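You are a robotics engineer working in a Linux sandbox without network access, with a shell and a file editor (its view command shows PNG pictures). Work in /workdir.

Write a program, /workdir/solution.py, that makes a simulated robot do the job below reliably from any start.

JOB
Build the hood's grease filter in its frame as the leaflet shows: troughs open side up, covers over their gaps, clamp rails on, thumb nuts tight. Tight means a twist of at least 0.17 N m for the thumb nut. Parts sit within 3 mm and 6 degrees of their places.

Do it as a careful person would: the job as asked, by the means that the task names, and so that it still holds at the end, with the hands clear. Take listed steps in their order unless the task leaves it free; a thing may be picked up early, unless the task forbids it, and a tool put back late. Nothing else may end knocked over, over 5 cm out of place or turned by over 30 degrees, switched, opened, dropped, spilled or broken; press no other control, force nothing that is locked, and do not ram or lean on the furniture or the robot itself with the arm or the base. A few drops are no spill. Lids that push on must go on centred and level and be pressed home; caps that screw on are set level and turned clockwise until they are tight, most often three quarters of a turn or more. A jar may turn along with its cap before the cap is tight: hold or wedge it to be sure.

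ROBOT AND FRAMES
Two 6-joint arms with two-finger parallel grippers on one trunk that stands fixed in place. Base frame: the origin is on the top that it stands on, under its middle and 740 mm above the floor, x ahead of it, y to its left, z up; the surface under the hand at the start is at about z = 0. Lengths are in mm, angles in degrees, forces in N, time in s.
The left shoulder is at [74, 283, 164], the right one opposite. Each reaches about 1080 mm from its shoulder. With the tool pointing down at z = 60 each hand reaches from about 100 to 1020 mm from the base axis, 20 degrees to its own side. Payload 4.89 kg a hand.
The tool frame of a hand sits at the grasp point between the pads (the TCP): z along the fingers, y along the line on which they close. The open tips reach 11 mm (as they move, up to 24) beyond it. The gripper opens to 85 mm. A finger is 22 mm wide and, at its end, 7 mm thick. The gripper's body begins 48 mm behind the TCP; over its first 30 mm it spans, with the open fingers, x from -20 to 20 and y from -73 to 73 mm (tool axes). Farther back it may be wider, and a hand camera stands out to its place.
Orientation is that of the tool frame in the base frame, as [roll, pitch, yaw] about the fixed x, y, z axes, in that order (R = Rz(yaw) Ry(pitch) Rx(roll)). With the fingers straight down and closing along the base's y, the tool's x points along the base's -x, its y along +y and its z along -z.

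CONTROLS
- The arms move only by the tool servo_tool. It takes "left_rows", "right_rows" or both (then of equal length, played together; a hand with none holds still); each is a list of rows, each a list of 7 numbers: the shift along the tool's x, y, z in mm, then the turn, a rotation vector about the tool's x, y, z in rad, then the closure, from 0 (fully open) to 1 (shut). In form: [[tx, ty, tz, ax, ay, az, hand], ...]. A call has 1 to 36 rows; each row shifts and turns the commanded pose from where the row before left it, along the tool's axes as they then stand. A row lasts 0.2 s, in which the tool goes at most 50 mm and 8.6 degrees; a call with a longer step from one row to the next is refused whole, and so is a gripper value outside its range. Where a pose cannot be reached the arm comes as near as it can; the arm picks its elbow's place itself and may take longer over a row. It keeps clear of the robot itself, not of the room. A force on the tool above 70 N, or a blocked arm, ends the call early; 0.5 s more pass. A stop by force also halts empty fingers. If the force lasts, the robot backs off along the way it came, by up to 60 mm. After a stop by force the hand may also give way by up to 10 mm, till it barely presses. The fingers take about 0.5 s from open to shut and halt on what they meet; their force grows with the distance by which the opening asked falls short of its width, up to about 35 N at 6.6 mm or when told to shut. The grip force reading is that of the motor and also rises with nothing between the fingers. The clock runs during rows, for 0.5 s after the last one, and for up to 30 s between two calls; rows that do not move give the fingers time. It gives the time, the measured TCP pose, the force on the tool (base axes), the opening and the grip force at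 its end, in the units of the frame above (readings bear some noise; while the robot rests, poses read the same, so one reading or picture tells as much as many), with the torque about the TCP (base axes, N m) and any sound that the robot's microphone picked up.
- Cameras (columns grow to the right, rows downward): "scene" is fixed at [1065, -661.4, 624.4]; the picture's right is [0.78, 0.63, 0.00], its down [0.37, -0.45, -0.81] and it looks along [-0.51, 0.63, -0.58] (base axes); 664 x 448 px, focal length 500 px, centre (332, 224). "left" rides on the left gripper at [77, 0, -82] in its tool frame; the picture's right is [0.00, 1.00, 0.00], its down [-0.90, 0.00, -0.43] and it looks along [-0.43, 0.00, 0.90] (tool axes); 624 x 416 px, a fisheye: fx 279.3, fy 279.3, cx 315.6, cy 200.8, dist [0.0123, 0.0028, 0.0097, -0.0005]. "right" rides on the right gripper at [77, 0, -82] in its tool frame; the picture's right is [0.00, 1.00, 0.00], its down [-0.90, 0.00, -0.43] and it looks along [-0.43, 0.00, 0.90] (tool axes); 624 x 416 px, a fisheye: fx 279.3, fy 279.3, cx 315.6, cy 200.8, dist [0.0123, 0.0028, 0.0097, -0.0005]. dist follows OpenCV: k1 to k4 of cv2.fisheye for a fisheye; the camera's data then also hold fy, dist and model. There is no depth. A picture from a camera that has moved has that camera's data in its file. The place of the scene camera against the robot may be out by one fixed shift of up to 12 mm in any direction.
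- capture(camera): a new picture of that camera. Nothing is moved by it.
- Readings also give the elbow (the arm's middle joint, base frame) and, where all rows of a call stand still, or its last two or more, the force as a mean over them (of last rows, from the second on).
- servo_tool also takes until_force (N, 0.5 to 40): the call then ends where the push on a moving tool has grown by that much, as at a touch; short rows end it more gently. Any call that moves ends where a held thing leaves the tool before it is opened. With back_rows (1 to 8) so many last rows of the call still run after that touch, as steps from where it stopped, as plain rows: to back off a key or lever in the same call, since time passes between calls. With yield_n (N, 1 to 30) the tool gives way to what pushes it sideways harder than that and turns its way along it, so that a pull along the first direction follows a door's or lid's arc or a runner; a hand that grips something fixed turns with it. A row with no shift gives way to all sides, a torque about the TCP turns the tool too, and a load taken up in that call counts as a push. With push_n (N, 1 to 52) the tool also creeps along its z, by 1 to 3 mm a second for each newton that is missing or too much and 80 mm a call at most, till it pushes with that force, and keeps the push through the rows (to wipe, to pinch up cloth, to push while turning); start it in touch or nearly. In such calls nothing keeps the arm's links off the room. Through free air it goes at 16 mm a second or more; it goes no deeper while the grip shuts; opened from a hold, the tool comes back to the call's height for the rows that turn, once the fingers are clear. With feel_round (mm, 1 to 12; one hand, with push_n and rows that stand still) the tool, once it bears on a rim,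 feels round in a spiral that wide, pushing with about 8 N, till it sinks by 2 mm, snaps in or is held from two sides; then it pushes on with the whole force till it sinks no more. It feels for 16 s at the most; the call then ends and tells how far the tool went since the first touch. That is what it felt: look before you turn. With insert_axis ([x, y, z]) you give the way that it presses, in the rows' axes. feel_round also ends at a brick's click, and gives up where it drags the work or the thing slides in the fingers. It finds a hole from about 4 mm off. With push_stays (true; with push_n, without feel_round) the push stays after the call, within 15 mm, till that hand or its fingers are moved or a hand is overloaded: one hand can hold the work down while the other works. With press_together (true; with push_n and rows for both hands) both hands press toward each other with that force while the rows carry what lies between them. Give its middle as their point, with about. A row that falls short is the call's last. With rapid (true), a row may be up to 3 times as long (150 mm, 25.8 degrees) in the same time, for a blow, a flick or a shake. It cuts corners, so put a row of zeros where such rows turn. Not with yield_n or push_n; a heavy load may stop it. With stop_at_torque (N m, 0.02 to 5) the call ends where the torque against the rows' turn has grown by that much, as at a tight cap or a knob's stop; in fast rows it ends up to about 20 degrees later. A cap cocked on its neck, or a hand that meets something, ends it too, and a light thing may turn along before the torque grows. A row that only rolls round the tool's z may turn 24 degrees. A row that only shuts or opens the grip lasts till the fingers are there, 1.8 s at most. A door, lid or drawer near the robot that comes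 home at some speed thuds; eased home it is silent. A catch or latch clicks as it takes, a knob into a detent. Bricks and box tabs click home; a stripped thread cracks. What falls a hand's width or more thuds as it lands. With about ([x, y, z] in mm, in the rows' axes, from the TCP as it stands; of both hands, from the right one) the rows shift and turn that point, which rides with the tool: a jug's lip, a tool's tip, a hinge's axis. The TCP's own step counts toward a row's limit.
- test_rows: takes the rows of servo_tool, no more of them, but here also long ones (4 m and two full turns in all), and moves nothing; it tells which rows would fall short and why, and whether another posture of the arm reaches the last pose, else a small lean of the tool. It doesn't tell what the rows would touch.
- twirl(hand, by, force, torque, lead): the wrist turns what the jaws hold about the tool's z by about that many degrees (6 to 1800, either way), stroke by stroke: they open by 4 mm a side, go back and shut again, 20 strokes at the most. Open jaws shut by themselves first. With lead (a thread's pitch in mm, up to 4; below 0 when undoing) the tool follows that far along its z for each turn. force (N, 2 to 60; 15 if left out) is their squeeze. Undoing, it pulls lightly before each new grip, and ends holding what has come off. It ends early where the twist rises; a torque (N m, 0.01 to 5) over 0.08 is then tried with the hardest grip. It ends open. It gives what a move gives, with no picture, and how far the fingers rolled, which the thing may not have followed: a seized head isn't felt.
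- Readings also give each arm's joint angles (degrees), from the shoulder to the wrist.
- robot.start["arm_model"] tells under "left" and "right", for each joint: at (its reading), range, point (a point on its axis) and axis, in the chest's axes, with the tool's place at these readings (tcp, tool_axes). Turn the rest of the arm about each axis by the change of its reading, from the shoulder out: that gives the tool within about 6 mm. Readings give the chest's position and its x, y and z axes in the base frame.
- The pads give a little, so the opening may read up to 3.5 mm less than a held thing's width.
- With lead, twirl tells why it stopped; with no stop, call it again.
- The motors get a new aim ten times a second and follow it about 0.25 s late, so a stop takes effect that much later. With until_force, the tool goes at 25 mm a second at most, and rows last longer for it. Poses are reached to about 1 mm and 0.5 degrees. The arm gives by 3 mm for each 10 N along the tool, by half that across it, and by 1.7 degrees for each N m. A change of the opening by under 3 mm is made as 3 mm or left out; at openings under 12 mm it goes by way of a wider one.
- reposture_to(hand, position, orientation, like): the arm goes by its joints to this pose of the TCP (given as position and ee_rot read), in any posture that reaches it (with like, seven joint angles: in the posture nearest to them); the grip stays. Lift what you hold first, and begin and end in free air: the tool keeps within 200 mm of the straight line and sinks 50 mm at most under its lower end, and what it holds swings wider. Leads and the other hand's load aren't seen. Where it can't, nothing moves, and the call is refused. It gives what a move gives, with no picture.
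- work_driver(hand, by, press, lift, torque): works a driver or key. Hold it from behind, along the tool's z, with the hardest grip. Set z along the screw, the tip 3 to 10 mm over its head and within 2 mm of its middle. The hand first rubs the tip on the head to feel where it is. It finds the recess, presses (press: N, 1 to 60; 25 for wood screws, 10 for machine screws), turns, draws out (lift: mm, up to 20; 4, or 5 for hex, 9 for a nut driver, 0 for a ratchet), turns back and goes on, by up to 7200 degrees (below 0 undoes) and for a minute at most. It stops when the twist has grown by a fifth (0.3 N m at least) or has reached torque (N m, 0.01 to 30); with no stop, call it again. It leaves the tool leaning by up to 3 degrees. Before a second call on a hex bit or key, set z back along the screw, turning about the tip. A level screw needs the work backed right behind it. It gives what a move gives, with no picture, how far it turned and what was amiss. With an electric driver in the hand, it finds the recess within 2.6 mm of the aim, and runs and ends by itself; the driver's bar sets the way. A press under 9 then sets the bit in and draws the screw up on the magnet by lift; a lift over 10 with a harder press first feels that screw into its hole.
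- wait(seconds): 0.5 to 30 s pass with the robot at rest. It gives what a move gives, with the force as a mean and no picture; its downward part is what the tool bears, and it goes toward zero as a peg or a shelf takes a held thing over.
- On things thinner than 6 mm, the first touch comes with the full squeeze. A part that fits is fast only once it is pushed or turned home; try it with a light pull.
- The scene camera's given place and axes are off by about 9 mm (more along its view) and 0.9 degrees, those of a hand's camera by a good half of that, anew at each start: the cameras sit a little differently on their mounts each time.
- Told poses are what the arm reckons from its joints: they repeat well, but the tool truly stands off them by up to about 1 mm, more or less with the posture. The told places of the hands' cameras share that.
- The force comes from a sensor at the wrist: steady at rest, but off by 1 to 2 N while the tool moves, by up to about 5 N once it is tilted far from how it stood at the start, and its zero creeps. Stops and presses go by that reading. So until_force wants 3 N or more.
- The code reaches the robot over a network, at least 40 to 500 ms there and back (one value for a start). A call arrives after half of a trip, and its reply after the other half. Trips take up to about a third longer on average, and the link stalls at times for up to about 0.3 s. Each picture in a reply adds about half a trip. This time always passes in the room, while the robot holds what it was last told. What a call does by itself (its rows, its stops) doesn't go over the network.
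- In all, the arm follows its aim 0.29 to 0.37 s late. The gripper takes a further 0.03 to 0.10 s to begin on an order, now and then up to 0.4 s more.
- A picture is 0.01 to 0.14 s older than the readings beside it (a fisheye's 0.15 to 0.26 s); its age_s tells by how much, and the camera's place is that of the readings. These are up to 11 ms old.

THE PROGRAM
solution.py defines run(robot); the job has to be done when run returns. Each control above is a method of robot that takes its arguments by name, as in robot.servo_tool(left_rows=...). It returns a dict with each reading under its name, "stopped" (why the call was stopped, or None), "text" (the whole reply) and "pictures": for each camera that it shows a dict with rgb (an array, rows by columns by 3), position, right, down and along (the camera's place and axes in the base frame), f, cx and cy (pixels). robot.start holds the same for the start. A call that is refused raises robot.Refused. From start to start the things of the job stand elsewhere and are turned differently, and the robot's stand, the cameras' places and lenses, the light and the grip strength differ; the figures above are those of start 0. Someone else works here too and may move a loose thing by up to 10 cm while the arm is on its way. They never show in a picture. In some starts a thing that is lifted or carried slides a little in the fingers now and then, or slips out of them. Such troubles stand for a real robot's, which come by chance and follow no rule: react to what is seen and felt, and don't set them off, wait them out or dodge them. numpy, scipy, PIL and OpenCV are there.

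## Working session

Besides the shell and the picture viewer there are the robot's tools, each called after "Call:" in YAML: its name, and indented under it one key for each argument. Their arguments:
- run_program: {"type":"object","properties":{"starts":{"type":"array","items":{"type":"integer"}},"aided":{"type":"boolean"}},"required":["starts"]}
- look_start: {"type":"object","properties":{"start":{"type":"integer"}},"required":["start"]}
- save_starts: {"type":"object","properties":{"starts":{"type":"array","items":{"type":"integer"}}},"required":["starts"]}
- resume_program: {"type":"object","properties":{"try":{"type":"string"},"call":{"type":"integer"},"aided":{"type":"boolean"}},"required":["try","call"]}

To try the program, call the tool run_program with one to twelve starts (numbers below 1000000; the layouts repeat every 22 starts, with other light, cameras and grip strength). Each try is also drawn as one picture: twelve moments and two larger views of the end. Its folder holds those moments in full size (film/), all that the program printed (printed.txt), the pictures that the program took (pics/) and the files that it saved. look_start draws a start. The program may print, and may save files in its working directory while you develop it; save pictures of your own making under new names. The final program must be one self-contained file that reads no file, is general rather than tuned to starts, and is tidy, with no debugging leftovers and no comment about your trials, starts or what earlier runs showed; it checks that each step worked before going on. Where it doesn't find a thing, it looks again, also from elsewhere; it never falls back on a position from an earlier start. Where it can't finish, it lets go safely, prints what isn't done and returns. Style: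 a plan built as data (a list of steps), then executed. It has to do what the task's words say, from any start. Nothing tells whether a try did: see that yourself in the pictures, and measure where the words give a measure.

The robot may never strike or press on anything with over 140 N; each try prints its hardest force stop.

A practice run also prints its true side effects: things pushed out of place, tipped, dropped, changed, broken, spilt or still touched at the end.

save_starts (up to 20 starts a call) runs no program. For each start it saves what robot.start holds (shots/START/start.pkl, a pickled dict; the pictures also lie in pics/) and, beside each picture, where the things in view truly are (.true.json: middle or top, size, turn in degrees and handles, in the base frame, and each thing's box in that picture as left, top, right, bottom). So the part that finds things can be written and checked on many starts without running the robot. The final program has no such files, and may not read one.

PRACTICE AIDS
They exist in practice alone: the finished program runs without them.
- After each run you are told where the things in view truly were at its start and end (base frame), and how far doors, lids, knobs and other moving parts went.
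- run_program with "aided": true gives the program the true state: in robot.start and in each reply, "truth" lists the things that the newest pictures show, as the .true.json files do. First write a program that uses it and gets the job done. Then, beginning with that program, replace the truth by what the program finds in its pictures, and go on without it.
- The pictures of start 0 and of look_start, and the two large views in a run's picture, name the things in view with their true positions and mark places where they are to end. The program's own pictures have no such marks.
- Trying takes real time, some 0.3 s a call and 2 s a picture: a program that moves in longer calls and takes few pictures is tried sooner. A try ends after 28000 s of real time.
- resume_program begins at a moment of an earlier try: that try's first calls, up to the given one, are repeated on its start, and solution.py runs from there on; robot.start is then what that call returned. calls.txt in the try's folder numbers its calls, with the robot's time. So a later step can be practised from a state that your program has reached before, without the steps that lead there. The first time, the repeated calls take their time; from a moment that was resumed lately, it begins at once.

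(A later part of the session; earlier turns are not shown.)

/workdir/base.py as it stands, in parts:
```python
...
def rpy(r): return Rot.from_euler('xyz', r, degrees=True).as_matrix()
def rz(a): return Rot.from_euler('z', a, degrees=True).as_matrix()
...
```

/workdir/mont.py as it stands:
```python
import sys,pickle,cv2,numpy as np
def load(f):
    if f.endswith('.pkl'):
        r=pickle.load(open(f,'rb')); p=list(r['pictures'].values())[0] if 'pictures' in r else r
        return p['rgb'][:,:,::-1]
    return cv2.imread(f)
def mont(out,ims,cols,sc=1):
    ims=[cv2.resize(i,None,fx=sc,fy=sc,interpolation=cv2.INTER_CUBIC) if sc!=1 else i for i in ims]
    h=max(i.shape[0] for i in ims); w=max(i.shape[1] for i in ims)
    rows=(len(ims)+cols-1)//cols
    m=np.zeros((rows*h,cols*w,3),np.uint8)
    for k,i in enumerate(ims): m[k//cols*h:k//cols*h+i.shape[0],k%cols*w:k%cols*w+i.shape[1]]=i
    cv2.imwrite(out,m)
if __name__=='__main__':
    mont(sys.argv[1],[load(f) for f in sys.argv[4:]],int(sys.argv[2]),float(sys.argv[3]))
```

View /workdir/runs/005_start0/film.png

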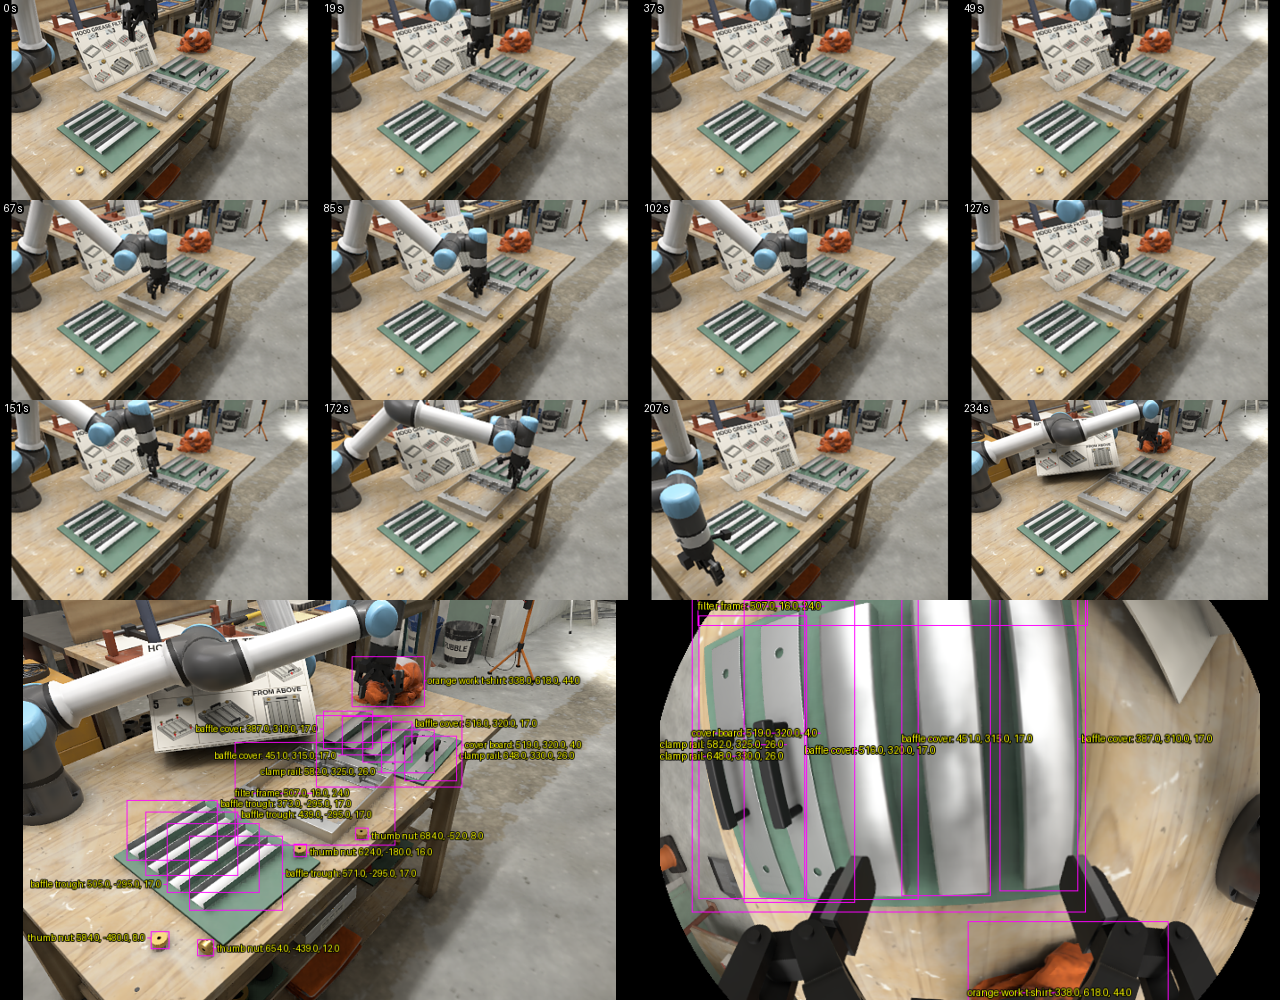

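```bash
cd /workdir; sed -n 63,72p runs/005_start0/printed.txt | cut -c1-110; cat > cam.py <<'E'
import numpy as np, cv2, pickle
from scipy.spatial.transform import Rotation as Rot
class Cam:
    def __init__(s, pic, corr=None):
        s.rgb = pic['rgb']; s.f = pic['f']; s.fy = pic.get('fy', s.f); s.c = np.array([pic['cx'], pic['cy']])
        s.k = np.array(pic['dist']) if pic.get('model') == 'fisheye' else None
        R = np.array([pic['right'], pic['down'], pic['along']], float).T
        u, _, vt = np.linalg.svd(R); s.R0 = u @ vt; s.p0 = np.array(pic['position'], float)
        s.set(np.zeros(6) if corr is None else corr)
    def set(s, corr):
        s.p = s.p0 + s.R0 @ corr[:3]; s.R = s.R0 @ Rot.from_rotvec(corr[3:6]).as_matrix()
    def proj(s, P):
        q = (np.asarray(P, float) - s.p) @ s.R
        if s.k is None: return q[..., :2] / q[..., 2:] * [s.f, s.fy] + s.c
        r = np.hypot(q[..., 0], q[..., 1]) + 1e-12; t = np.arctan2(r, q[..., 2]); t2 = t*t
        td = t * (1 + t2*(s.k[0] + t2*(s.k[1] + t2*(s.k[2] + t2*s.k[3]))))
        return q[..., :2] * (td/r)[..., None] * [s.f, s.fy] + s.c
    def local(s, uv):
        m = (np.asarray(uv, float) - s.c) / [s.f, s.fy]
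        if s.k is None:
            d = np.concatenate([m, np.ones_like(m[..., :1])], -1); return d/np.linalg.norm(d, axis=-1, keepdims=True)
        td = np.linalg.norm(m, axis=-1) + 1e-12; t = td.copy()
        for _ in range(8):
            t2 = t*t; t = td / (1 + t2*(s.k[0] + t2*(s.k[1] + t2*(s.k[2] + t2*s.k[3]))))
        return np.concatenate([m * (np.sin(t)/td)[..., None], np.cos(t)[..., None]], -1)
    def ray(s, uv): return s.local(uv) @ s.R.T
    def at(s, uv, z):
        d = s.ray(uv); return s.p + d * ((z - s.p[2]) / d[..., 2])[..., None]
    def ortho(s, o, ex, ey, w, h, interp=cv2.INTER_LINEAR):
        g = np.asarray(o) + np.arange(w)[None, :, None]*np.asarray(ex) + np.arange(h)[:, None, None]*np.asarray(ey)
        uv = s.proj(g).astype(np.float32)
        return cv2.remap(s.rgb, uv[..., 0], uv[..., 1], interp), uv
def loadpic(f):
    r = pickle.load(open(f, 'rb')); return list(r['pictures'].values())[0]
E
python3 - <<'E'
from cam import *
from base import rpy
import glob
# nominal mount
for s in [0,1,2,3,4,5]:
    st=pickle.load(open(f'shots/{s}/start.pkl','rb'))
    for h in ['left','right']:
        c=Cam(st['pictures'][h]); R=rpy(st[h+'_ee_rot']); p=np.array(st[h+'_position'])
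        print(s,h,np.round(R.T@(c.p-p),2),np.round(R.T@c.R[:,2],4),np.round(R.T@c.R[:,0],4),c.f,c.c,c.k,c.rgb.shape)
L=[]
for f in sorted(glob.glob('runs/005_start0/c*.pkl')):
    r=pickle.load(open(f,'rb')); c=Cam(r['pictures']['right']); R=rpy(r['right_ee_rot']); p=np.array(r['right_position'])
    L.append(np.r_[R.T@(c.p-p),R.T@c.R[:,2],R.T@c.R[:,0]])
print(np.round(np.mean(L,0),4),np.round(np.std(L,0),4))
print(r['pictures']['right']['position'],r['pictures']['right']['along'])
from mont import *
mont('view/a.png',[load(f'runs/005_start0/g{g}.pkl') for g in (0,30,50,70,85,100)],3,1)
E
```

```text
right go [507  16  35] err [ 0.9 -0.5 -0.1] ang 0.10 None F [-1.0, 0.0, 0.1] w 26.1 t 87.3 [31.8, 30.0, 0.0, 1
right go [507  16  35] err [-0.7 -0.3  0.9] ang 0.10 None F [0.0, 0.2, 0.1] w 12.9 t 91.2 [31.9, 29.8, 0.0, 10
touch 0.85 [506.6, 15.8, 24.1] [-180.0, 0.0, -179.9] [-0.5, 0.3, 0.8] 12.9 0.0 93.6 stopped in row 8 (right ha
wait [506.6, 15.8, 24.1] [179.9, 0.0, -179.9] [-0.4, 0.2, 0.3] 12.9 0.0 95.2 None

right go [507  16  35] err [-0.3 -0.1  0.2] ang 0.54 None F [-0.9, 0.8, -0.4] w 12.9 t 96.4 [31.9, 30.0, 0.0, 
right go [507  16  35] err [ 0.5  0.6 -0.1] ang 0.17 None F [-0.5, 0.8, -0.4] w 0.0 t 99.6 [31.9, 30.0, 0.0, 1
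touch 1.0 [507.8, 16.7, 23.8] [179.9, 0.0, -179.9] [-0.6, 0.7, 1.1] 0.0 28.2 102.2 stopped in row 8 (right han
wait [507.8, 16.6, 23.8] [179.9, 0.1, -179.9] [-0.3, 0.5, 0.7] 0.0 27.3 103.7 None

0 left [ 77.    0.4 -81.6] [-4.297e-01  3.000e-04  9.030e-01] [1.2e-03 1.0e+00 3.0e-04] 279.3 [315.6 200.8] [ 0.0123  0.0028  0.0097 -0.0005] (416, 624, 3)
0 right [ 77.   -0.7 -81.8] [-0.4307  0.0015  0.9025] [ 2.4e-03  1.0e+00 -5.0e-04] 279.3 [315.6 200.8] [ 0.0123  0.0028  0.0097 -0.0005] (416, 624, 3)
1 left [ 76.9   0.  -81. ] [-4.317e-01 -3.000e-04  9.020e-01] [0.0014 1.     0.0011] 279.3 [315.6 200.8] [ 0.0123  0.0028  0.0097 -0.0005] (416, 624, 3)
1 right [ 76.2  -0.2 -81.9] [-4.311e-01 -6.000e-04  9.023e-01] [0.001  1.     0.0011] 279.3 [315.6 200.8] [ 0.0123  0.0028  0.0097 -0.0005] (416, 624, 3)
2 left [ 77.14  -0.22 -81.27] [-0.4311 -0.0013  0.9023] [0.     1.     0.0015] 279.3 [315.6 200.8] [ 0.0123  0.0028  0.0097 -0.0005] (416, 624, 3)
2 right [ 76.6   0.2 -81.8] [-4.305e-01 -4.000e-04  9.026e-01] [7.e-04 1.e+00 8.e-04] 279.3 [315.6 200.8] [ 0.0123  0.0028  0.0097 -0.0005] (416, 624, 3)
3 left [ 76.2    0.29 -81.8 ] [-0.4311 -0.001   0.9023] [0.     1.     0.0011] 279.3 [315.6 200.8] [ 0.0123  0.0028  0.0097 -0.0005] (416, 624, 3)
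3 right [ 77.7  -0.4 -81.9] [-4.300e-01 -3.000e-04  9.028e-01] [6.e-04 1.e+00 6.e-04] 279.3 [315.6 200.8] [ 0.0123  0.0028  0.0097 -0.0005] (416, 624, 3)
4 left [ 76.6   0.4 -82. ] [-4.307e-01 -5.000e-04  9.025e-01] [1.e-04 1.e+00 6.e-04] 279.3 [315.6 200.8] [ 0.0123  0.0028  0.0097 -0.0005] (416, 624, 3)
4 right [ 77.4   -0.16 -82.  ] [-0.4302 -0.0011  0.9027] [-0.      1.      0.0012] 279.3 [315.6 200.8] [ 0.0123  0.0028  0.0097 -0.0005] (416, 624, 3)
5 left [ 7.75e+01 -4.00e-02 -8.15e+01] [-0.4288 -0.0022  0.9034] [-3.0e-04  1.0e+00  2.3e-03] 279.3 [315.6 200.8] [ 0.0123  0.0028  0.0097 -0.0005] (416, 624, 3)
5 right [ 76.4   -0.33 -81.9 ] [-4.287e-01 -9.000e-04  9.034e-01] [9.0e-04 1.0e+00 1.4e-03] 279.3 [315.6 200.8] [ 0.0123  0.0028  0.0097 -0.0005] (416, 624, 3)
[ 7.69741e+01 -1.83000e-02 -8.17789e+01 -4.30400e-01  7.00000e-04
  9.02700e-01  1.80000e-03  1.00000e+00  1.00000e-04] [3.810e-01 3.197e-01 1.386e-01 5.000e-04 6.000e-04 2.000e-04 6.000e-04
 0.000e+00 6.000e-04]
[439.8 296.  201.4] [ 0.0056  0.2755 -0.9613]
```

View /workdir/view/a.png

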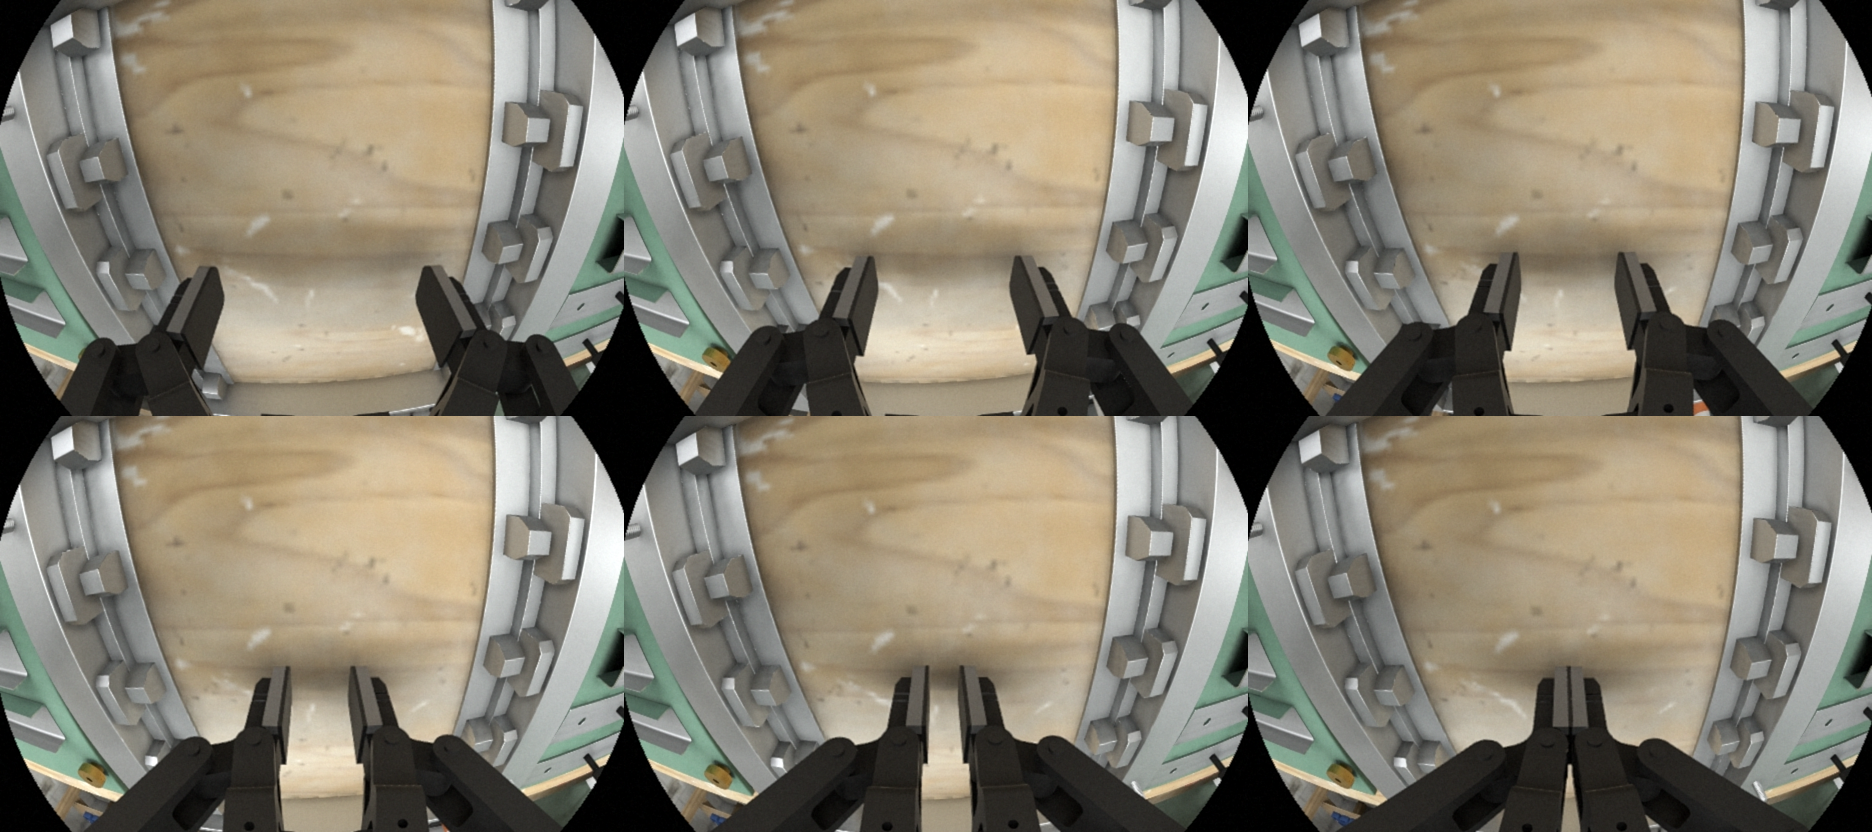

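```bash
cd /workdir; cat > ba.py <<'E'
from cam import *
from base import rpy
import glob, itertools
from scipy.optimize import least_squares
from scipy.sparse import lil_matrix
def fingermask(c):
    g=cv2.cvtColor(c.rgb,cv2.COLOR_RGB2GRAY); m=np.ones(g.shape,np.uint8)
    cv2.fillPoly(m,[np.array([[0,416],[60,335],[150,315],[192,258],[232,258],[232,385],[410,385],[410,258],[452,258],[495,315],[580,335],[624,416]])],0)
    yy,xx=np.mgrid[:416,:624]; m[np.hypot(xx-c.c[0],yy-c.c[1])>300]=0
    return m
def feats(c,ctr,half=260,res=0.7):
    n=int(2*half/res); o=[ctr[0]-half,ctr[1]-half,0]
    im,uv=c.ortho(o,[res,0,0],[0,res,0],n,n,cv2.INTER_CUBIC)
    m=cv2.remap(fingermask(c),uv[...,0],uv[...,1],cv2.INTER_NEAREST); m=cv2.erode(m,np.ones((15,15)))
    g=cv2.cvtColor(im,cv2.COLOR_RGB2GRAY)
    return g,m,o
def match(ca,cb,ctr,res=0.7):
    ga,ma,o=feats(ca,ctr); gb,mb,_=feats(cb,ctr); m=ma&mb
    hp=lambda g:(cv2.GaussianBlur(g.astype(np.float32),(0,0),1.2)-cv2.GaussianBlur(g.astype(np.float32),(0,0),6))
    a,b=hp(ga),hp(gb); out=[]
    W=22;S=16
    m=cv2.erode(m,np.ones((2*W,2*W)))
    for y in range(W+S,a.shape[0]-W-S,24):
        for x in range(W+S,a.shape[1]-W-S,24):
            if not m[y,x]: continue
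            t=a[y-W:y+W+1,x-W:x+W+1]
            if np.abs(t).max()>35: continue
            r=cv2.matchTemplate(b[y-W-S:y+W+S+1,x-W-S:x+W+S+1],t,cv2.TM_CCOEFF_NORMED)
            j,i=np.unravel_index(r.argmax(),r.shape)
            if r[j,i]<0.75 or min(i,j)<1 or max(i,j)>=2*S: continue
            H=np.array([[r[j,i+1]-2*r[j,i]+r[j,i-1],(r[j+1,i+1]-r[j+1,i-1]-r[j-1,i+1]+r[j-1,i-1])/4],[0,r[j+1,i]-2*r[j,i]+r[j-1,i]]]);H[1,0]=H[0,1]
            if np.linalg.eigvalsh(-H)[0]<0.015: continue
            d=-np.linalg.solve(H,[(r[j,i+1]-r[j,i-1])/2,(r[j+1,i]-r[j-1,i])/2])
            pa=np.array([o[0]+x*res,o[1]+y*res,0]); pb=pa+np.r_[(np.array([i,j])-S+d)*res,0]
            out.append(np.r_[ca.proj(pa),cb.proj(pb)])
    return np.array(out).reshape(-1,4)
if __name__=='__main__':
    rs=[pickle.load(open(f'runs/005_start0/c{k:02d}.pkl','rb')) for k in range(13)]
    cs=[Cam(r['pictures']['right']) for r in rs]
    M={}
    for i,j in itertools.combinations(range(len(cs)),2):
        m=match(cs[i],cs[j],[507,16])
        if len(m)>5: M[i,j]=m
    print(len(M),sum(map(len,M.values())))
    pickle.dump(M,open('M.pkl','wb'))
E
time python3 ba.py
cat > ba2.py <<'E'
from ba import *
M=pickle.load(open('M.pkl','rb'))
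rs=[pickle.load(open(f'runs/005_start0/c{k:02d}.pkl','rb')) for k in range(13)]
for src in ['cam','tool']:
    cs=[Cam(r['pictures']['right']) for r in rs]
    if src=='tool':
        for c,r in zip(cs,rs): c.p0=np.array(r['right_position'])+rpy(r['right_ee_rot'])@[77,0,-81.8]
    for free in [0,1]:
        def res(x):
            for k,c in enumerate(cs): c.set(x[:6]+(x[7+6*k:13+6*k] if free else 0))
            o=[((cs[i].at(m[:,:2],x[6])-cs[j].at(m[:,2:],x[6]))[:,:2]/0.2).ravel() for (i,j),m in M.items()]
            o.append([x[6]/0.3])
            if free: o.append((x[7:].reshape(-1,6)/[1,1,1,.004,.004,.004]).ravel())
            return np.concatenate(o)
        s=least_squares(res,np.zeros(7+(78 if free else 0)),loss='cauchy',x_scale='jac',max_nfev=40)
        r=res(s.x)*0.2
        print(src,free,np.round(s.x[:3],2),np.round(np.degrees(s.x[3:6]),3),'z',round(s.x[6],2),'med',np.median(np.abs(r)))
        if free:
            e=s.x[7:].reshape(-1,6); print(np.round(np.c_[[c.R0@v for c,v in zip(cs,e[:,:3])],np.degrees([c.R0@v for c,v in zip(cs,e[:,3:])])],2))
            if src=='cam': pickle.dump([(c.p,c.R) for c in cs],open('poses.pkl','wb'))
E
time python3 ba2.py
```

```text
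78 4497
cam 0 [-2.31 -4.7   4.85] [0.037 0.267 0.009] z 0.25 med 0.1582019767599121
cam 1 [ 0.46 -1.48 95.9 ] [ 0.129  0.194 -0.108] z 128.45 med 0.00011247874272157787
[[ -3.11   0.97 -84.05   0.     0.    -0.  ]
 [  1.22   0.55 -35.62   0.    -0.    -0.  ]
 [  0.72   6.97 -63.58  -0.    -0.    -0.  ]
 [ -0.57  -2.24 -63.42   0.     0.    -0.  ]
 [  0.41   1.96   4.55   0.     0.    -0.  ]
 [ -0.71   0.4    4.65   0.     0.     0.  ]
 [-22.05 -14.27 -19.57  -0.    -0.     0.  ]
 [-22.05 -14.27 -19.57  -0.    -0.     0.  ]
 [-23.2  -13.08 -19.47   0.     0.     0.  ]
 [ 38.33 -44.19  46.77  -0.    -0.    -0.  ]
 [-81.29  94.34  61.34   0.    -0.    -0.  ]
 [-78.88 -91.18  61.54   0.     0.    -0.  ]
 [  3.94 -41.18  86.41   0.    -0.    -0.  ]]
tool 0 [-2.23 -4.52  4.75] [0.064 0.247 0.006] z 0.12 med 0.15947705506459897
tool 1 [ 0.31 -0.38 87.  ] [ 0.117  0.215 -0.149] z 133.0 med 6.601416805551708e-05
[[-4.600e-01  2.300e-01 -8.797e+01  0.000e+00  0.000e+00 -0.000e+00]
 [ 6.000e-02  2.000e-02 -3.997e+01 -0.000e+00  0.000e+00 -0.000e+00]
 [ 4.300e-01  9.390e+00 -6.743e+01 -0.000e+00 -0.000e+00 -0.000e+00]
 [-5.600e-01 -5.620e+00 -6.747e+01  0.000e+00  0.000e+00 -0.000e+00]
 [ 2.800e-01  2.200e-01  6.000e-02  0.000e+00 -0.000e+00  0.000e+00]
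 [-3.500e-01  4.800e-01 -1.000e-02  0.000e+00  0.000e+00  0.000e+00]
 [-2.372e+01 -1.491e+01 -2.399e+01 -0.000e+00 -0.000e+00  0.000e+00]
 [-2.372e+01 -1.491e+01 -2.399e+01 -0.000e+00 -0.000e+00  0.000e+00]
 [-2.441e+01 -1.369e+01 -2.400e+01 -0.000e+00  0.000e+00  0.000e+00]
 [ 4.036e+01 -4.700e+01  4.275e+01 -0.000e+00 -0.000e+00 -0.000e+00]
 [-8.014e+01  9.310e+01  5.695e+01  0.000e+00 -0.000e+00 -0.000e+00]
 [-7.816e+01 -9.089e+01  5.730e+01  0.000e+00  0.000e+00 -0.000e+00]
 [ 3.510e+00 -3.908e+01  8.239e+01  0.000e+00 -0.000e+00 -0.000e+00]]
real	0m11.536s
user	0m11.453s
sys	0m1.070s

real	1m5.872s
user	1m20.704s
sys	0m0.216s
```

```bash
cd /workdir; sed -i 's|o=\[((cs\[i\].at(m\[:,:2\],x\[6\])-cs\[j\].at(m\[:,2:\],x\[6\]))\[:,:2\]/0.2).ravel() for (i,j),m in M.items()\]|o=[((cs[j].proj(cs[i].at(m[:,:2],x[6]))-m[:,2:])/0.2).ravel() for (i,j),m in M.items()]|' ba2.py; sed -i 's/max_nfev=40/max_nfev=15/' ba2.py; sed -i '1a np.set_printoptions(suppress=True,linewidth=200)' ba2.py; time python3 ba2.py
```

```text
cam 0 [-2.43 -4.73  4.83] [0.03  0.292 0.014] z 0.22 med 0.177591547722443
cam 1 [-0.9  -1.91  0.18] [0.161 0.013 0.169] z 2.66 med 0.10484815916407797
[[-0.51 -0.66  0.44 -0.03 -0.01 -0.02]
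 [-1.93 -0.84  0.43  0.03  0.09 -0.13]
 [ 0.84 -0.72  0.24 -0.08  0.14 -0.04]
 [-0.81 -0.18  0.12 -0.03 -0.04 -0.06]
 [ 1.1  -2.1   0.07 -0.18  0.21 -0.13]
 [-1.35  1.55 -0.2   0.09 -0.16 -0.12]
 [ 0.72  0.82  0.03  0.04 -0.04 -0.08]
 [ 0.81  0.81  0.06  0.04 -0.02 -0.07]
 [ 0.5   1.02  0.04  0.02 -0.03 -0.06]
 [-1.86  0.07 -1.21 -0.   -0.18 -0.08]
 [-1.25 -1.54 -0.87  0.01  0.01 -0.  ]
 [ 1.03 -1.88 -1.19  0.1   0.14 -0.06]
 [ 0.93 -0.07 -1.59 -0.21 -0.02 -0.13]]
tool 0 [-2.4  -4.56  4.73] [0.055 0.285 0.   ] z 0.13 med 0.18409137706129286
tool 1 [-0.66 -1.39  0.15] [ 0.208 -0.034 -0.012] z 1.96 med 0.12889814407481026
[[-0.8  -0.44  0.82 -0.08  0.03  0.05]
 [-1.59 -0.56  0.66 -0.07  0.24 -0.08]
 [ 0.33 -0.75  0.34 -0.12  0.11  0.01]
 [-0.47 -0.02  0.28  0.03  0.01 -0.01]
 [ 0.87 -1.79 -0.13 -0.4   0.13 -0.09]
 [-0.63  1.08 -0.34  0.21 -0.02 -0.08]
 [ 0.48  0.66  0.11  0.11 -0.09 -0.02]
 [ 0.54  0.64  0.14  0.11 -0.08 -0.02]
 [ 0.68  0.7   0.03  0.11 -0.1  -0.01]
 [-1.89 -0.12 -0.89  0.13  0.04 -0.09]
 [-0.75 -1.09 -0.64 -0.09  0.05  0.1 ]
 [ 0.64 -1.27 -1.76 -0.09  0.14  0.02]
 [ 0.79 -0.26 -2.21 -0.35 -0.07 -0.09]]
real	0m20.320s
user	0m27.007s
sys	0m0.080s
```

```bash
cd /workdir; cat > geo.py <<'E'
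from cam import *
from base import rz
from mont import mont
np.set_printoptions(suppress=True,linewidth=200,precision=2)
corr=np.r_[-2.43,-4.73,4.83,np.radians([0.03,0.292,0.014])]
C={f'c{k}':Cam(loadpic(f'runs/005_start0/c{k:02d}.pkl'),corr) for k in range(22)}
C.update({f'g{k}':Cam(loadpic(f'runs/005_start0/g{k}.pkl'),corr) for k in (0,100)})
C.update({k:Cam(loadpic(f'runs/003_start0/{k}.pkl'),corr) for k in 'top top2 top3 side side2 side3 nuts nuts2'.split()})
Fp=np.array([507,16,0.]);FR=rz(95)
def plane(c,o,ea,eb,a0,a1,b0,b1,s=6,grid=10,Fp=Fp,FR=FR,gain=1):
    ea=np.array(ea,float);eb=np.array(eb,float)
    O=Fp+FR@(np.array(o)+a0*ea+b1*eb)
    im,_=c.ortho(O,FR@ea/s,-FR@eb/s,int((a1-a0)*s),int((b1-b0)*s),cv2.INTER_CUBIC); im=np.ascontiguousarray(im[:,:,::-1])
    for a in range(int(np.ceil(a0/grid))*grid,int(a1),grid):
        x=int((a-a0)*s); cv2.putText(im,str(a),(x-8,12),0,0.4,(0,0,255),1)
        for b in range(int(np.ceil(b0/grid))*grid,int(b1),grid): cv2.circle(im,(x,int((b1-b)*s)),1,(0,0,255),-1)
    for b in range(int(np.ceil(b0/grid))*grid,int(b1),grid): cv2.putText(im,str(b),(0,int((b1-b)*s)+4),0,0.4,(255,0,0),1)
    return im
E
python3 - <<'E'
from geo import *
for k,c in C.items(): print(k,FR.T@(c.p-Fp),FR.T@c.R[:,2],end=' | ')
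ims=[plane(C[k],[0,0,33],[0,1,0],[1,0,0],-145,145,75,150) for k in ['c11','c9','side2']]
ims+=[plane(C['c12'],[88,0,0],[0,1,0],[0,0,1],-145,145,-5,50)]
cv2.imwrite('view/a.png',np.vstack(ims))
E
```

```text
c0 [  0.57  39.27 293.51] [-0.03 -0.43 -0.9 ] | c1 [ -2.48   5.23 255.33] [ 0.01 -0.01 -1.  ] | c2 [-48.18   2.47 273.11] [ 0.43 -0.04 -0.9 ] | c3 [ 45.33  -1.31 272.9 ] [-0.43  0.03 -0.9 ] | c4 [ -5.54  -1.68 215.12] [ 0.01  0.   -1.  ] | c5 [  4.85   1.83 215.02] [-0.01 -0.   -1.  ] | c6 [ 19.45 -47.47 235.92] [-0.03  0.25 -0.97] | c7 [ 19.45 -47.47 235.92] [-0.03  0.25 -0.97] | c8 [ 17.33 -49.   235.74] [-0.02  0.25 -0.97] | c9 [ 78.85  63.54 162.61] [-0.33 -0.28 -0.9 ] | c10 [-81.3  -52.51 154.06] [-0.2  -0.18 -0.96] | c11 [ 65.48 -67.76 154.11] [ 0.17 -0.2  -0.97] | c12 [ -0.17  -2.72 122.8 ] [ 0.43  0.01 -0.9 ] | c13 [  9.97 -72.4  123.31] [-0.16  0.4  -0.9 ] | c14 [ 10.89 -72.25 225.41] [-0.16  0.4  -0.9 ] | c15 [-317.84   32.81  194.39] [ 0.26 -0.02 -0.96] | c16 [-425.27  -57.91  124.32] [ 0.43 -0.03 -0.9 ] | c17 [-461.39  -49.93  123.32] [-0.42  0.03 -0.91] | c18 [-458.48    6.15  102.45] [-0.06 -0.71 -0.7 ] | c19 [238.06 -66.91 194.23] [-0.02 -0.31 -0.95] | c20 [231.39 -61.54 188.83] [ 0.06 -0.33 -0.94] | c21 [281.38  40.34 195.47] [ 0.27 -0.02 -0.96] | g0 [  4.04  79.83 110.1 ] [-0.03 -0.43 -0.9 ] | g100 [  3.75  79.85 110.1 ] [-0.03 -0.43 -0.9 ] | top [ -0.58  31.64 255.42] [ 0.01 -0.01 -1.  ] | top2 [ 76.83  65.12 174.71] [ 0.01 -0.01 -1.  ] | top3 [ 65.22 -53.82 174.81] [ 0.01 -0.01 -1.  ] | side [-18.05   0.24 183.81] [ 0.43 -0.04 -0.9 ] | side2 [ 27.31  62.25 163.51] [ 0.42 -0.03 -0.91] | side3 [ 24.72 -67.35 164.11] [ 0.43 -0.04 -0.9 ] | nuts [-454.62  -52.33  160.89] [-0.03 -0.43 -0.9 ] | nuts2 [-462.54  -41.01  124.01] [-0.03 -0.42 -0.91] | 
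```

View /workdir/view/a.png

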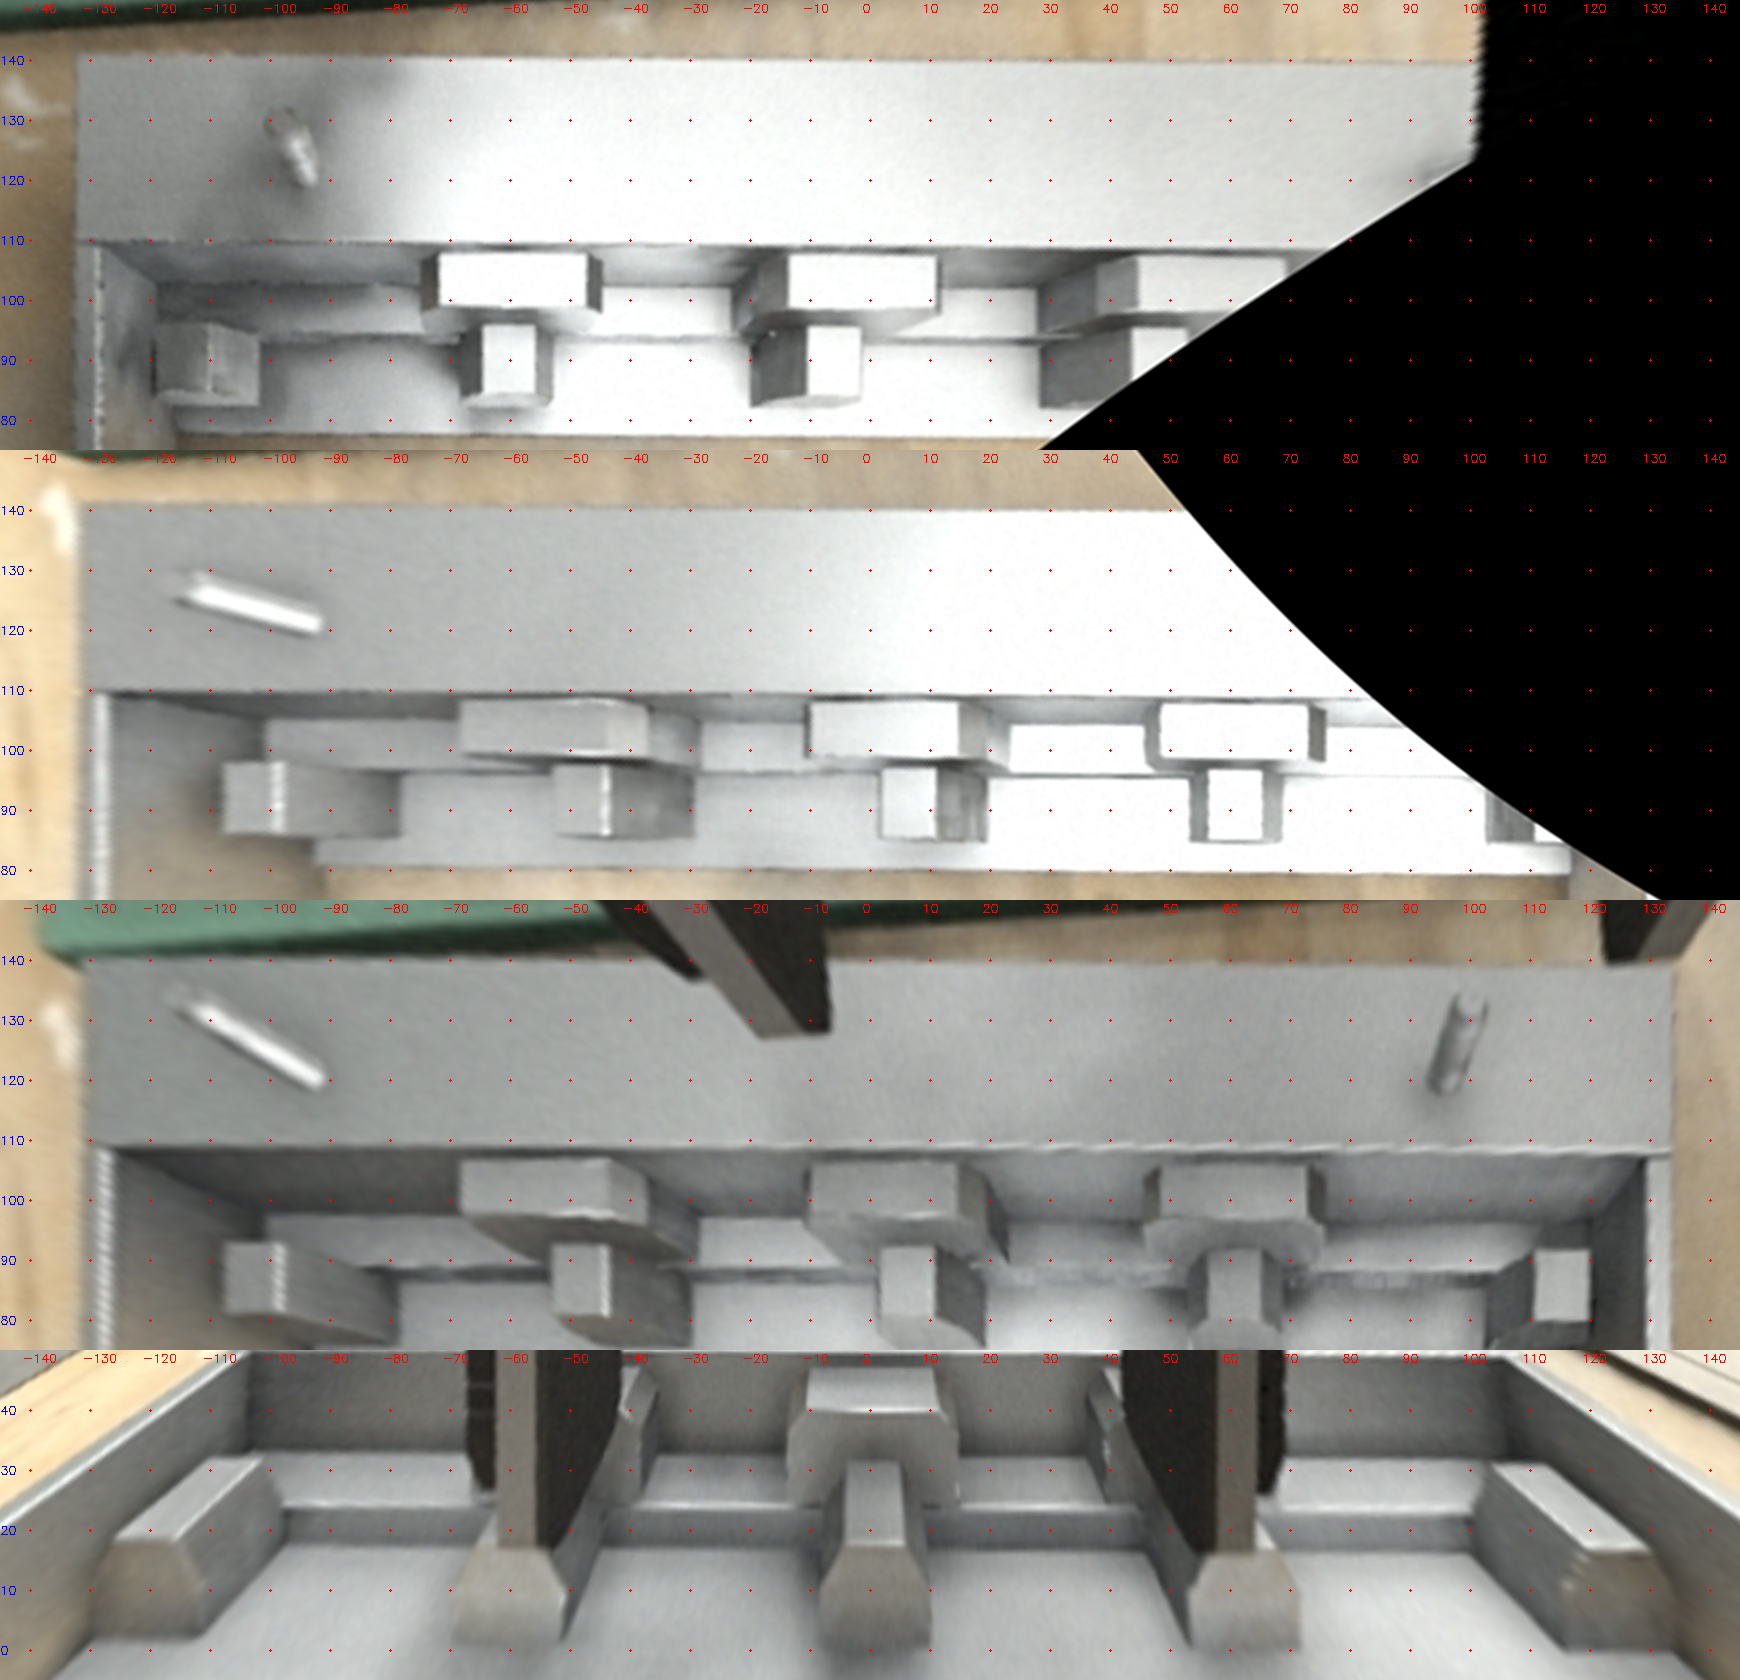

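```bash
cd /workdir; cat > fit0.py <<'E'
from geo import *
from scipy.spatial import ConvexHull
from scipy.optimize import least_squares
from scipy.ndimage import map_coordinates
def prism(profile,u0,u1):
    return np.array([[u,v,z] for u in (u0,u1) for v,z in profile],float)
def box(u0,u1,v0,v1,z0,z1): return prism([(v0,z0),(v1,z0),(v1,z1),(v0,z1)],u0,u1)
def prism_edges(P):
    n=len(P)//2
    return [(P[i],P[(i+1)%n]) for i in range(n)]+[(P[n+i],P[n+(i+1)%n]) for i in range(n)]+[(P[i],P[n+i]) for i in range(n)]
def planes(P): return np.unique(np.round(ConvexHull(P).equations,5),axis=0)
def hidden(pts,eye,solids,eps=0.15):
    d=eye-pts; L=np.linalg.norm(d,axis=1); d=d/L[:,None]; out=np.zeros(len(pts),bool)
    for E in solids:
        a=pts@E[:,:3].T+E[:,3]+eps; b=d@E[:,:3].T
        with np.errstate(all='ignore'): t=-a/b
        lo=np.where(b<0,t,0).max(1).clip(0); hi=np.where(b>0,t,1e9).min(1)
        out|=(hi>lo)&(lo<L)&~((np.abs(b)<1e-12)&(a>0)).any(1)
    return out
from ba import fingermask
def search(c,P,T,rng):
    uv=c.proj(P); t=c.proj(P+T*0.5)-uv; t/=np.linalg.norm(t,axis=1,keepdims=True)+1e-9; n=np.c_[-t[:,1],t[:,0]]
    s=np.arange(-rng-1,rng+1.01,0.5)
    g=uv[:,None,None]+n[:,None,None]*s[None,:,None,None]+t[:,None,None]*np.array([-1.5,-.5,.5,1.5])[None,None,:,None]
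    if not hasattr(c,'im'): c.im=cv2.GaussianBlur(c.rgb.astype(np.float32),(0,0),0.6); c.mask=fingermask(c)
    g=g.astype(np.float32).reshape(len(P),-1,2)
    v=cv2.remap(c.im,g[...,0],g[...,1],cv2.INTER_LINEAR).reshape(len(P),len(s),4,3).mean(2)
    ok=cv2.remap(c.mask,g[...,0],g[...,1],cv2.INTER_NEAREST).all(1)
    G=np.linalg.norm(v[:,2:]-v[:,:-2],axis=2); s=s[1:-1]
    k=(G*np.exp(-(s/rng)**2))[:,1:-1].argmax(1)+1; r=np.arange(len(P))
    a,b,d=G[r,k-1],G[r,k],G[r,k+1]
    ok&=(b>=a)&(b>=d)&(b>10)
    off=s[k]+0.25*(a-d)/(a-2*b+d-1e-9)
    return uv+n*off[:,None],n,ok,b
def fitdims(build,D,free,cams,rngs=(4,3,2,2),sp=3,name='a'):
    # build(D)->(solids verts list, segments array) in world
    for rng in rngs:
        sol,seg=build(D); seg=np.array(seg); S=[planes(p) for p in sol]
        L=np.linalg.norm(seg[:,1]-seg[:,0],axis=1); idx=[];fr=[]
        for i,l in enumerate(L):
            n=max(1,int(l/sp)); idx+=[i]*n; fr+=list((np.arange(n)+.5)/n)
        idx=np.array(idx);fr=np.array(fr)[:,None]
        pts=lambda seg:seg[idx,0]*(1-fr)+seg[idx,1]*fr
        P=pts(seg);T=((seg[:,1]-seg[:,0])/L[:,None])[idx]; obs=[]
        for k in cams:
            c=C[k]; vis=np.where(~hidden(P,c.p,S))[0]
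            q,n,ok,b=search(c,P[vis],T[vis],rng); obs.append((c,vis[ok],q[ok],n[ok]))
        def res(x):
            E=dict(D);E.update(zip(free,x)); P=pts(np.array(build(E)[1]))
            return np.concatenate([((c.proj(P[i])-q)*n).sum(1) for c,i,q,n in obs]+[(x-x0)*0.2])
        x0=np.array([D[k] for k in free],float)
        s=least_squares(res,x0,loss='cauchy',f_scale=rng/6,max_nfev=12); D=dict(D);D.update(zip(free,s.x))
    print({k:round(float(D[k]),2) for k in free},'med',np.median(np.abs(s.fun)),len(s.fun))
    return D
def overlay(c,build,D,sc=3,crop=None):
    sol,seg=build(D); S=[planes(p) for p in sol]; im=cv2.resize(c.rgb[:,:,::-1],None,fx=sc,fy=sc,interpolation=cv2.INTER_CUBIC)
    P=np.vstack([np.linspace(a,b,max(2,int(np.linalg.norm(a-b)/1.2))) for a,b in seg]); P=P[~hidden(P,c.p,S)]
    for u in (c.proj(P)+.5)*sc-.5:
        if 0<=u[0]<im.shape[1]-1 and 0<=u[1]<im.shape[0]-1: im[int(round(u[1])),int(round(u[0]))]=(0,0,255)
    return im if crop is None else im[crop[1]*sc:crop[3]*sc,crop[0]*sc:crop[2]*sc]
E
cat > fitframe.py <<'E'
from fit0 import *
def build(D):
    g=type('G',(),D); sol=[]; seg=[]
    half=[]
    half.append(box(g.Ui,g.Uo,-g.Vo,g.Vo,0,g.H))
    half.append(box(g.U1,g.U2,-g.Vi,g.Vi,0,g.Z1)); half.append(box(g.U2,g.Ui,-g.Vi,g.Vi,0,g.Z2))
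    half.append(box(-g.Ui,g.Ui,g.Vi,g.Vo,0,g.Hs))
    for v in (-g.P,0,g.P):
        half.append(prism([(v-g.wb,g.Z1),(v+g.wb,g.Z1),(v+g.wb,g.zc),(v+g.wt,g.zt),(v-g.wt,g.zt),(v-g.wb,g.zc)],g.Ub0,g.Ub1))
        half.append(prism([(v-g.kb,g.Z2),(v+g.kb,g.Z2),(v+g.kb,g.kc),(v+g.kt,g.kz),(v-g.kt,g.kz),(v-g.kb,g.kc)],g.Uk0,g.Uk1))
    for v in (-g.P2,g.P2):
        half.append(prism([(v-g.wb,g.Z1),(v+g.wb,g.Z1),(v+g.wb,g.zc),(v+g.wt,g.zt),(v-g.wt,g.zt),(v-g.wb,g.zc)],g.Ub0,g.Ub1))
    R=rz(g.yaw)
    for s in (1,-1):
        for p in half:
            p=(p*[s,s,1])@R.T+[g.x,g.y,0]; sol.append(p); seg+=prism_edges(p)
    return sol,seg
D=dict(x=507,y=16,yaw=95,Ui=109.5,Uo=141,Vo=133.5,Vi=130,H=33,Hs=33,U1=80,U2=99.5,Z1=4,Z2=12,P=60,P2=120,wb=9,wt=4.5,zc=13,zt=21,Ub0=86,Ub1=99,kb=16,kt=13,kc=21,kz=28,Uk0=100.5,Uk1=109.3)
if __name__=='__main__':
    cams=['c1','c4','c5','c9','c10','c11','c12','c13','g0','top2','top3','side','side2','side3']
    D=fitdims(build,D,['x','y','yaw','Ui','Uo','Vo','H'],cams,(4,2))
    D=fitdims(build,D,list(D),cams,(4,3,2,2,1.5))
    pickle.dump(D,open('Dframe.pkl','wb'))
    cv2.imwrite('view/a.png',np.vstack([overlay(C['side2'],build,D,3,(40,140,480,300)),overlay(C['c12'],build,D,3,(90,190,530,330))]))
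E
time python3 fitframe.py
```

```text
{'x': 506.92, 'y': 15.93, 'yaw': 95.29, 'Ui': 108.64, 'Uo': 140.11, 'Vo': 132.79, 'H': 32.72} med 0.42880095145450725 9566
{'x': 506.88, 'y': 15.96, 'yaw': 95.34, 'Ui': 109.09, 'Uo': 140.47, 'Vo': 133.46, 'Vi': 129.34, 'H': 32.14, 'Hs': 31.84, 'U1': 80.4, 'U2': 99.43, 'Z1': 2.63, 'Z2': 10.14, 'P': 60.05, 'P2': 120.09, 'wb': 9.06, 'wt': 5.0, 'zc': 12.11, 'zt': 19.64, 'Ub0': 86.21, 'Ub1': 99.02, 'kb': 16.12, 'kt': 12.66, 'kc': 25.22, 'kz': 28.93, 'Uk0': 99.53, 'Uk1': 109.81} med 0.1725148792425025 10168
real	0m6.300s
user	0m9.452s
sys	0m0.291s
```

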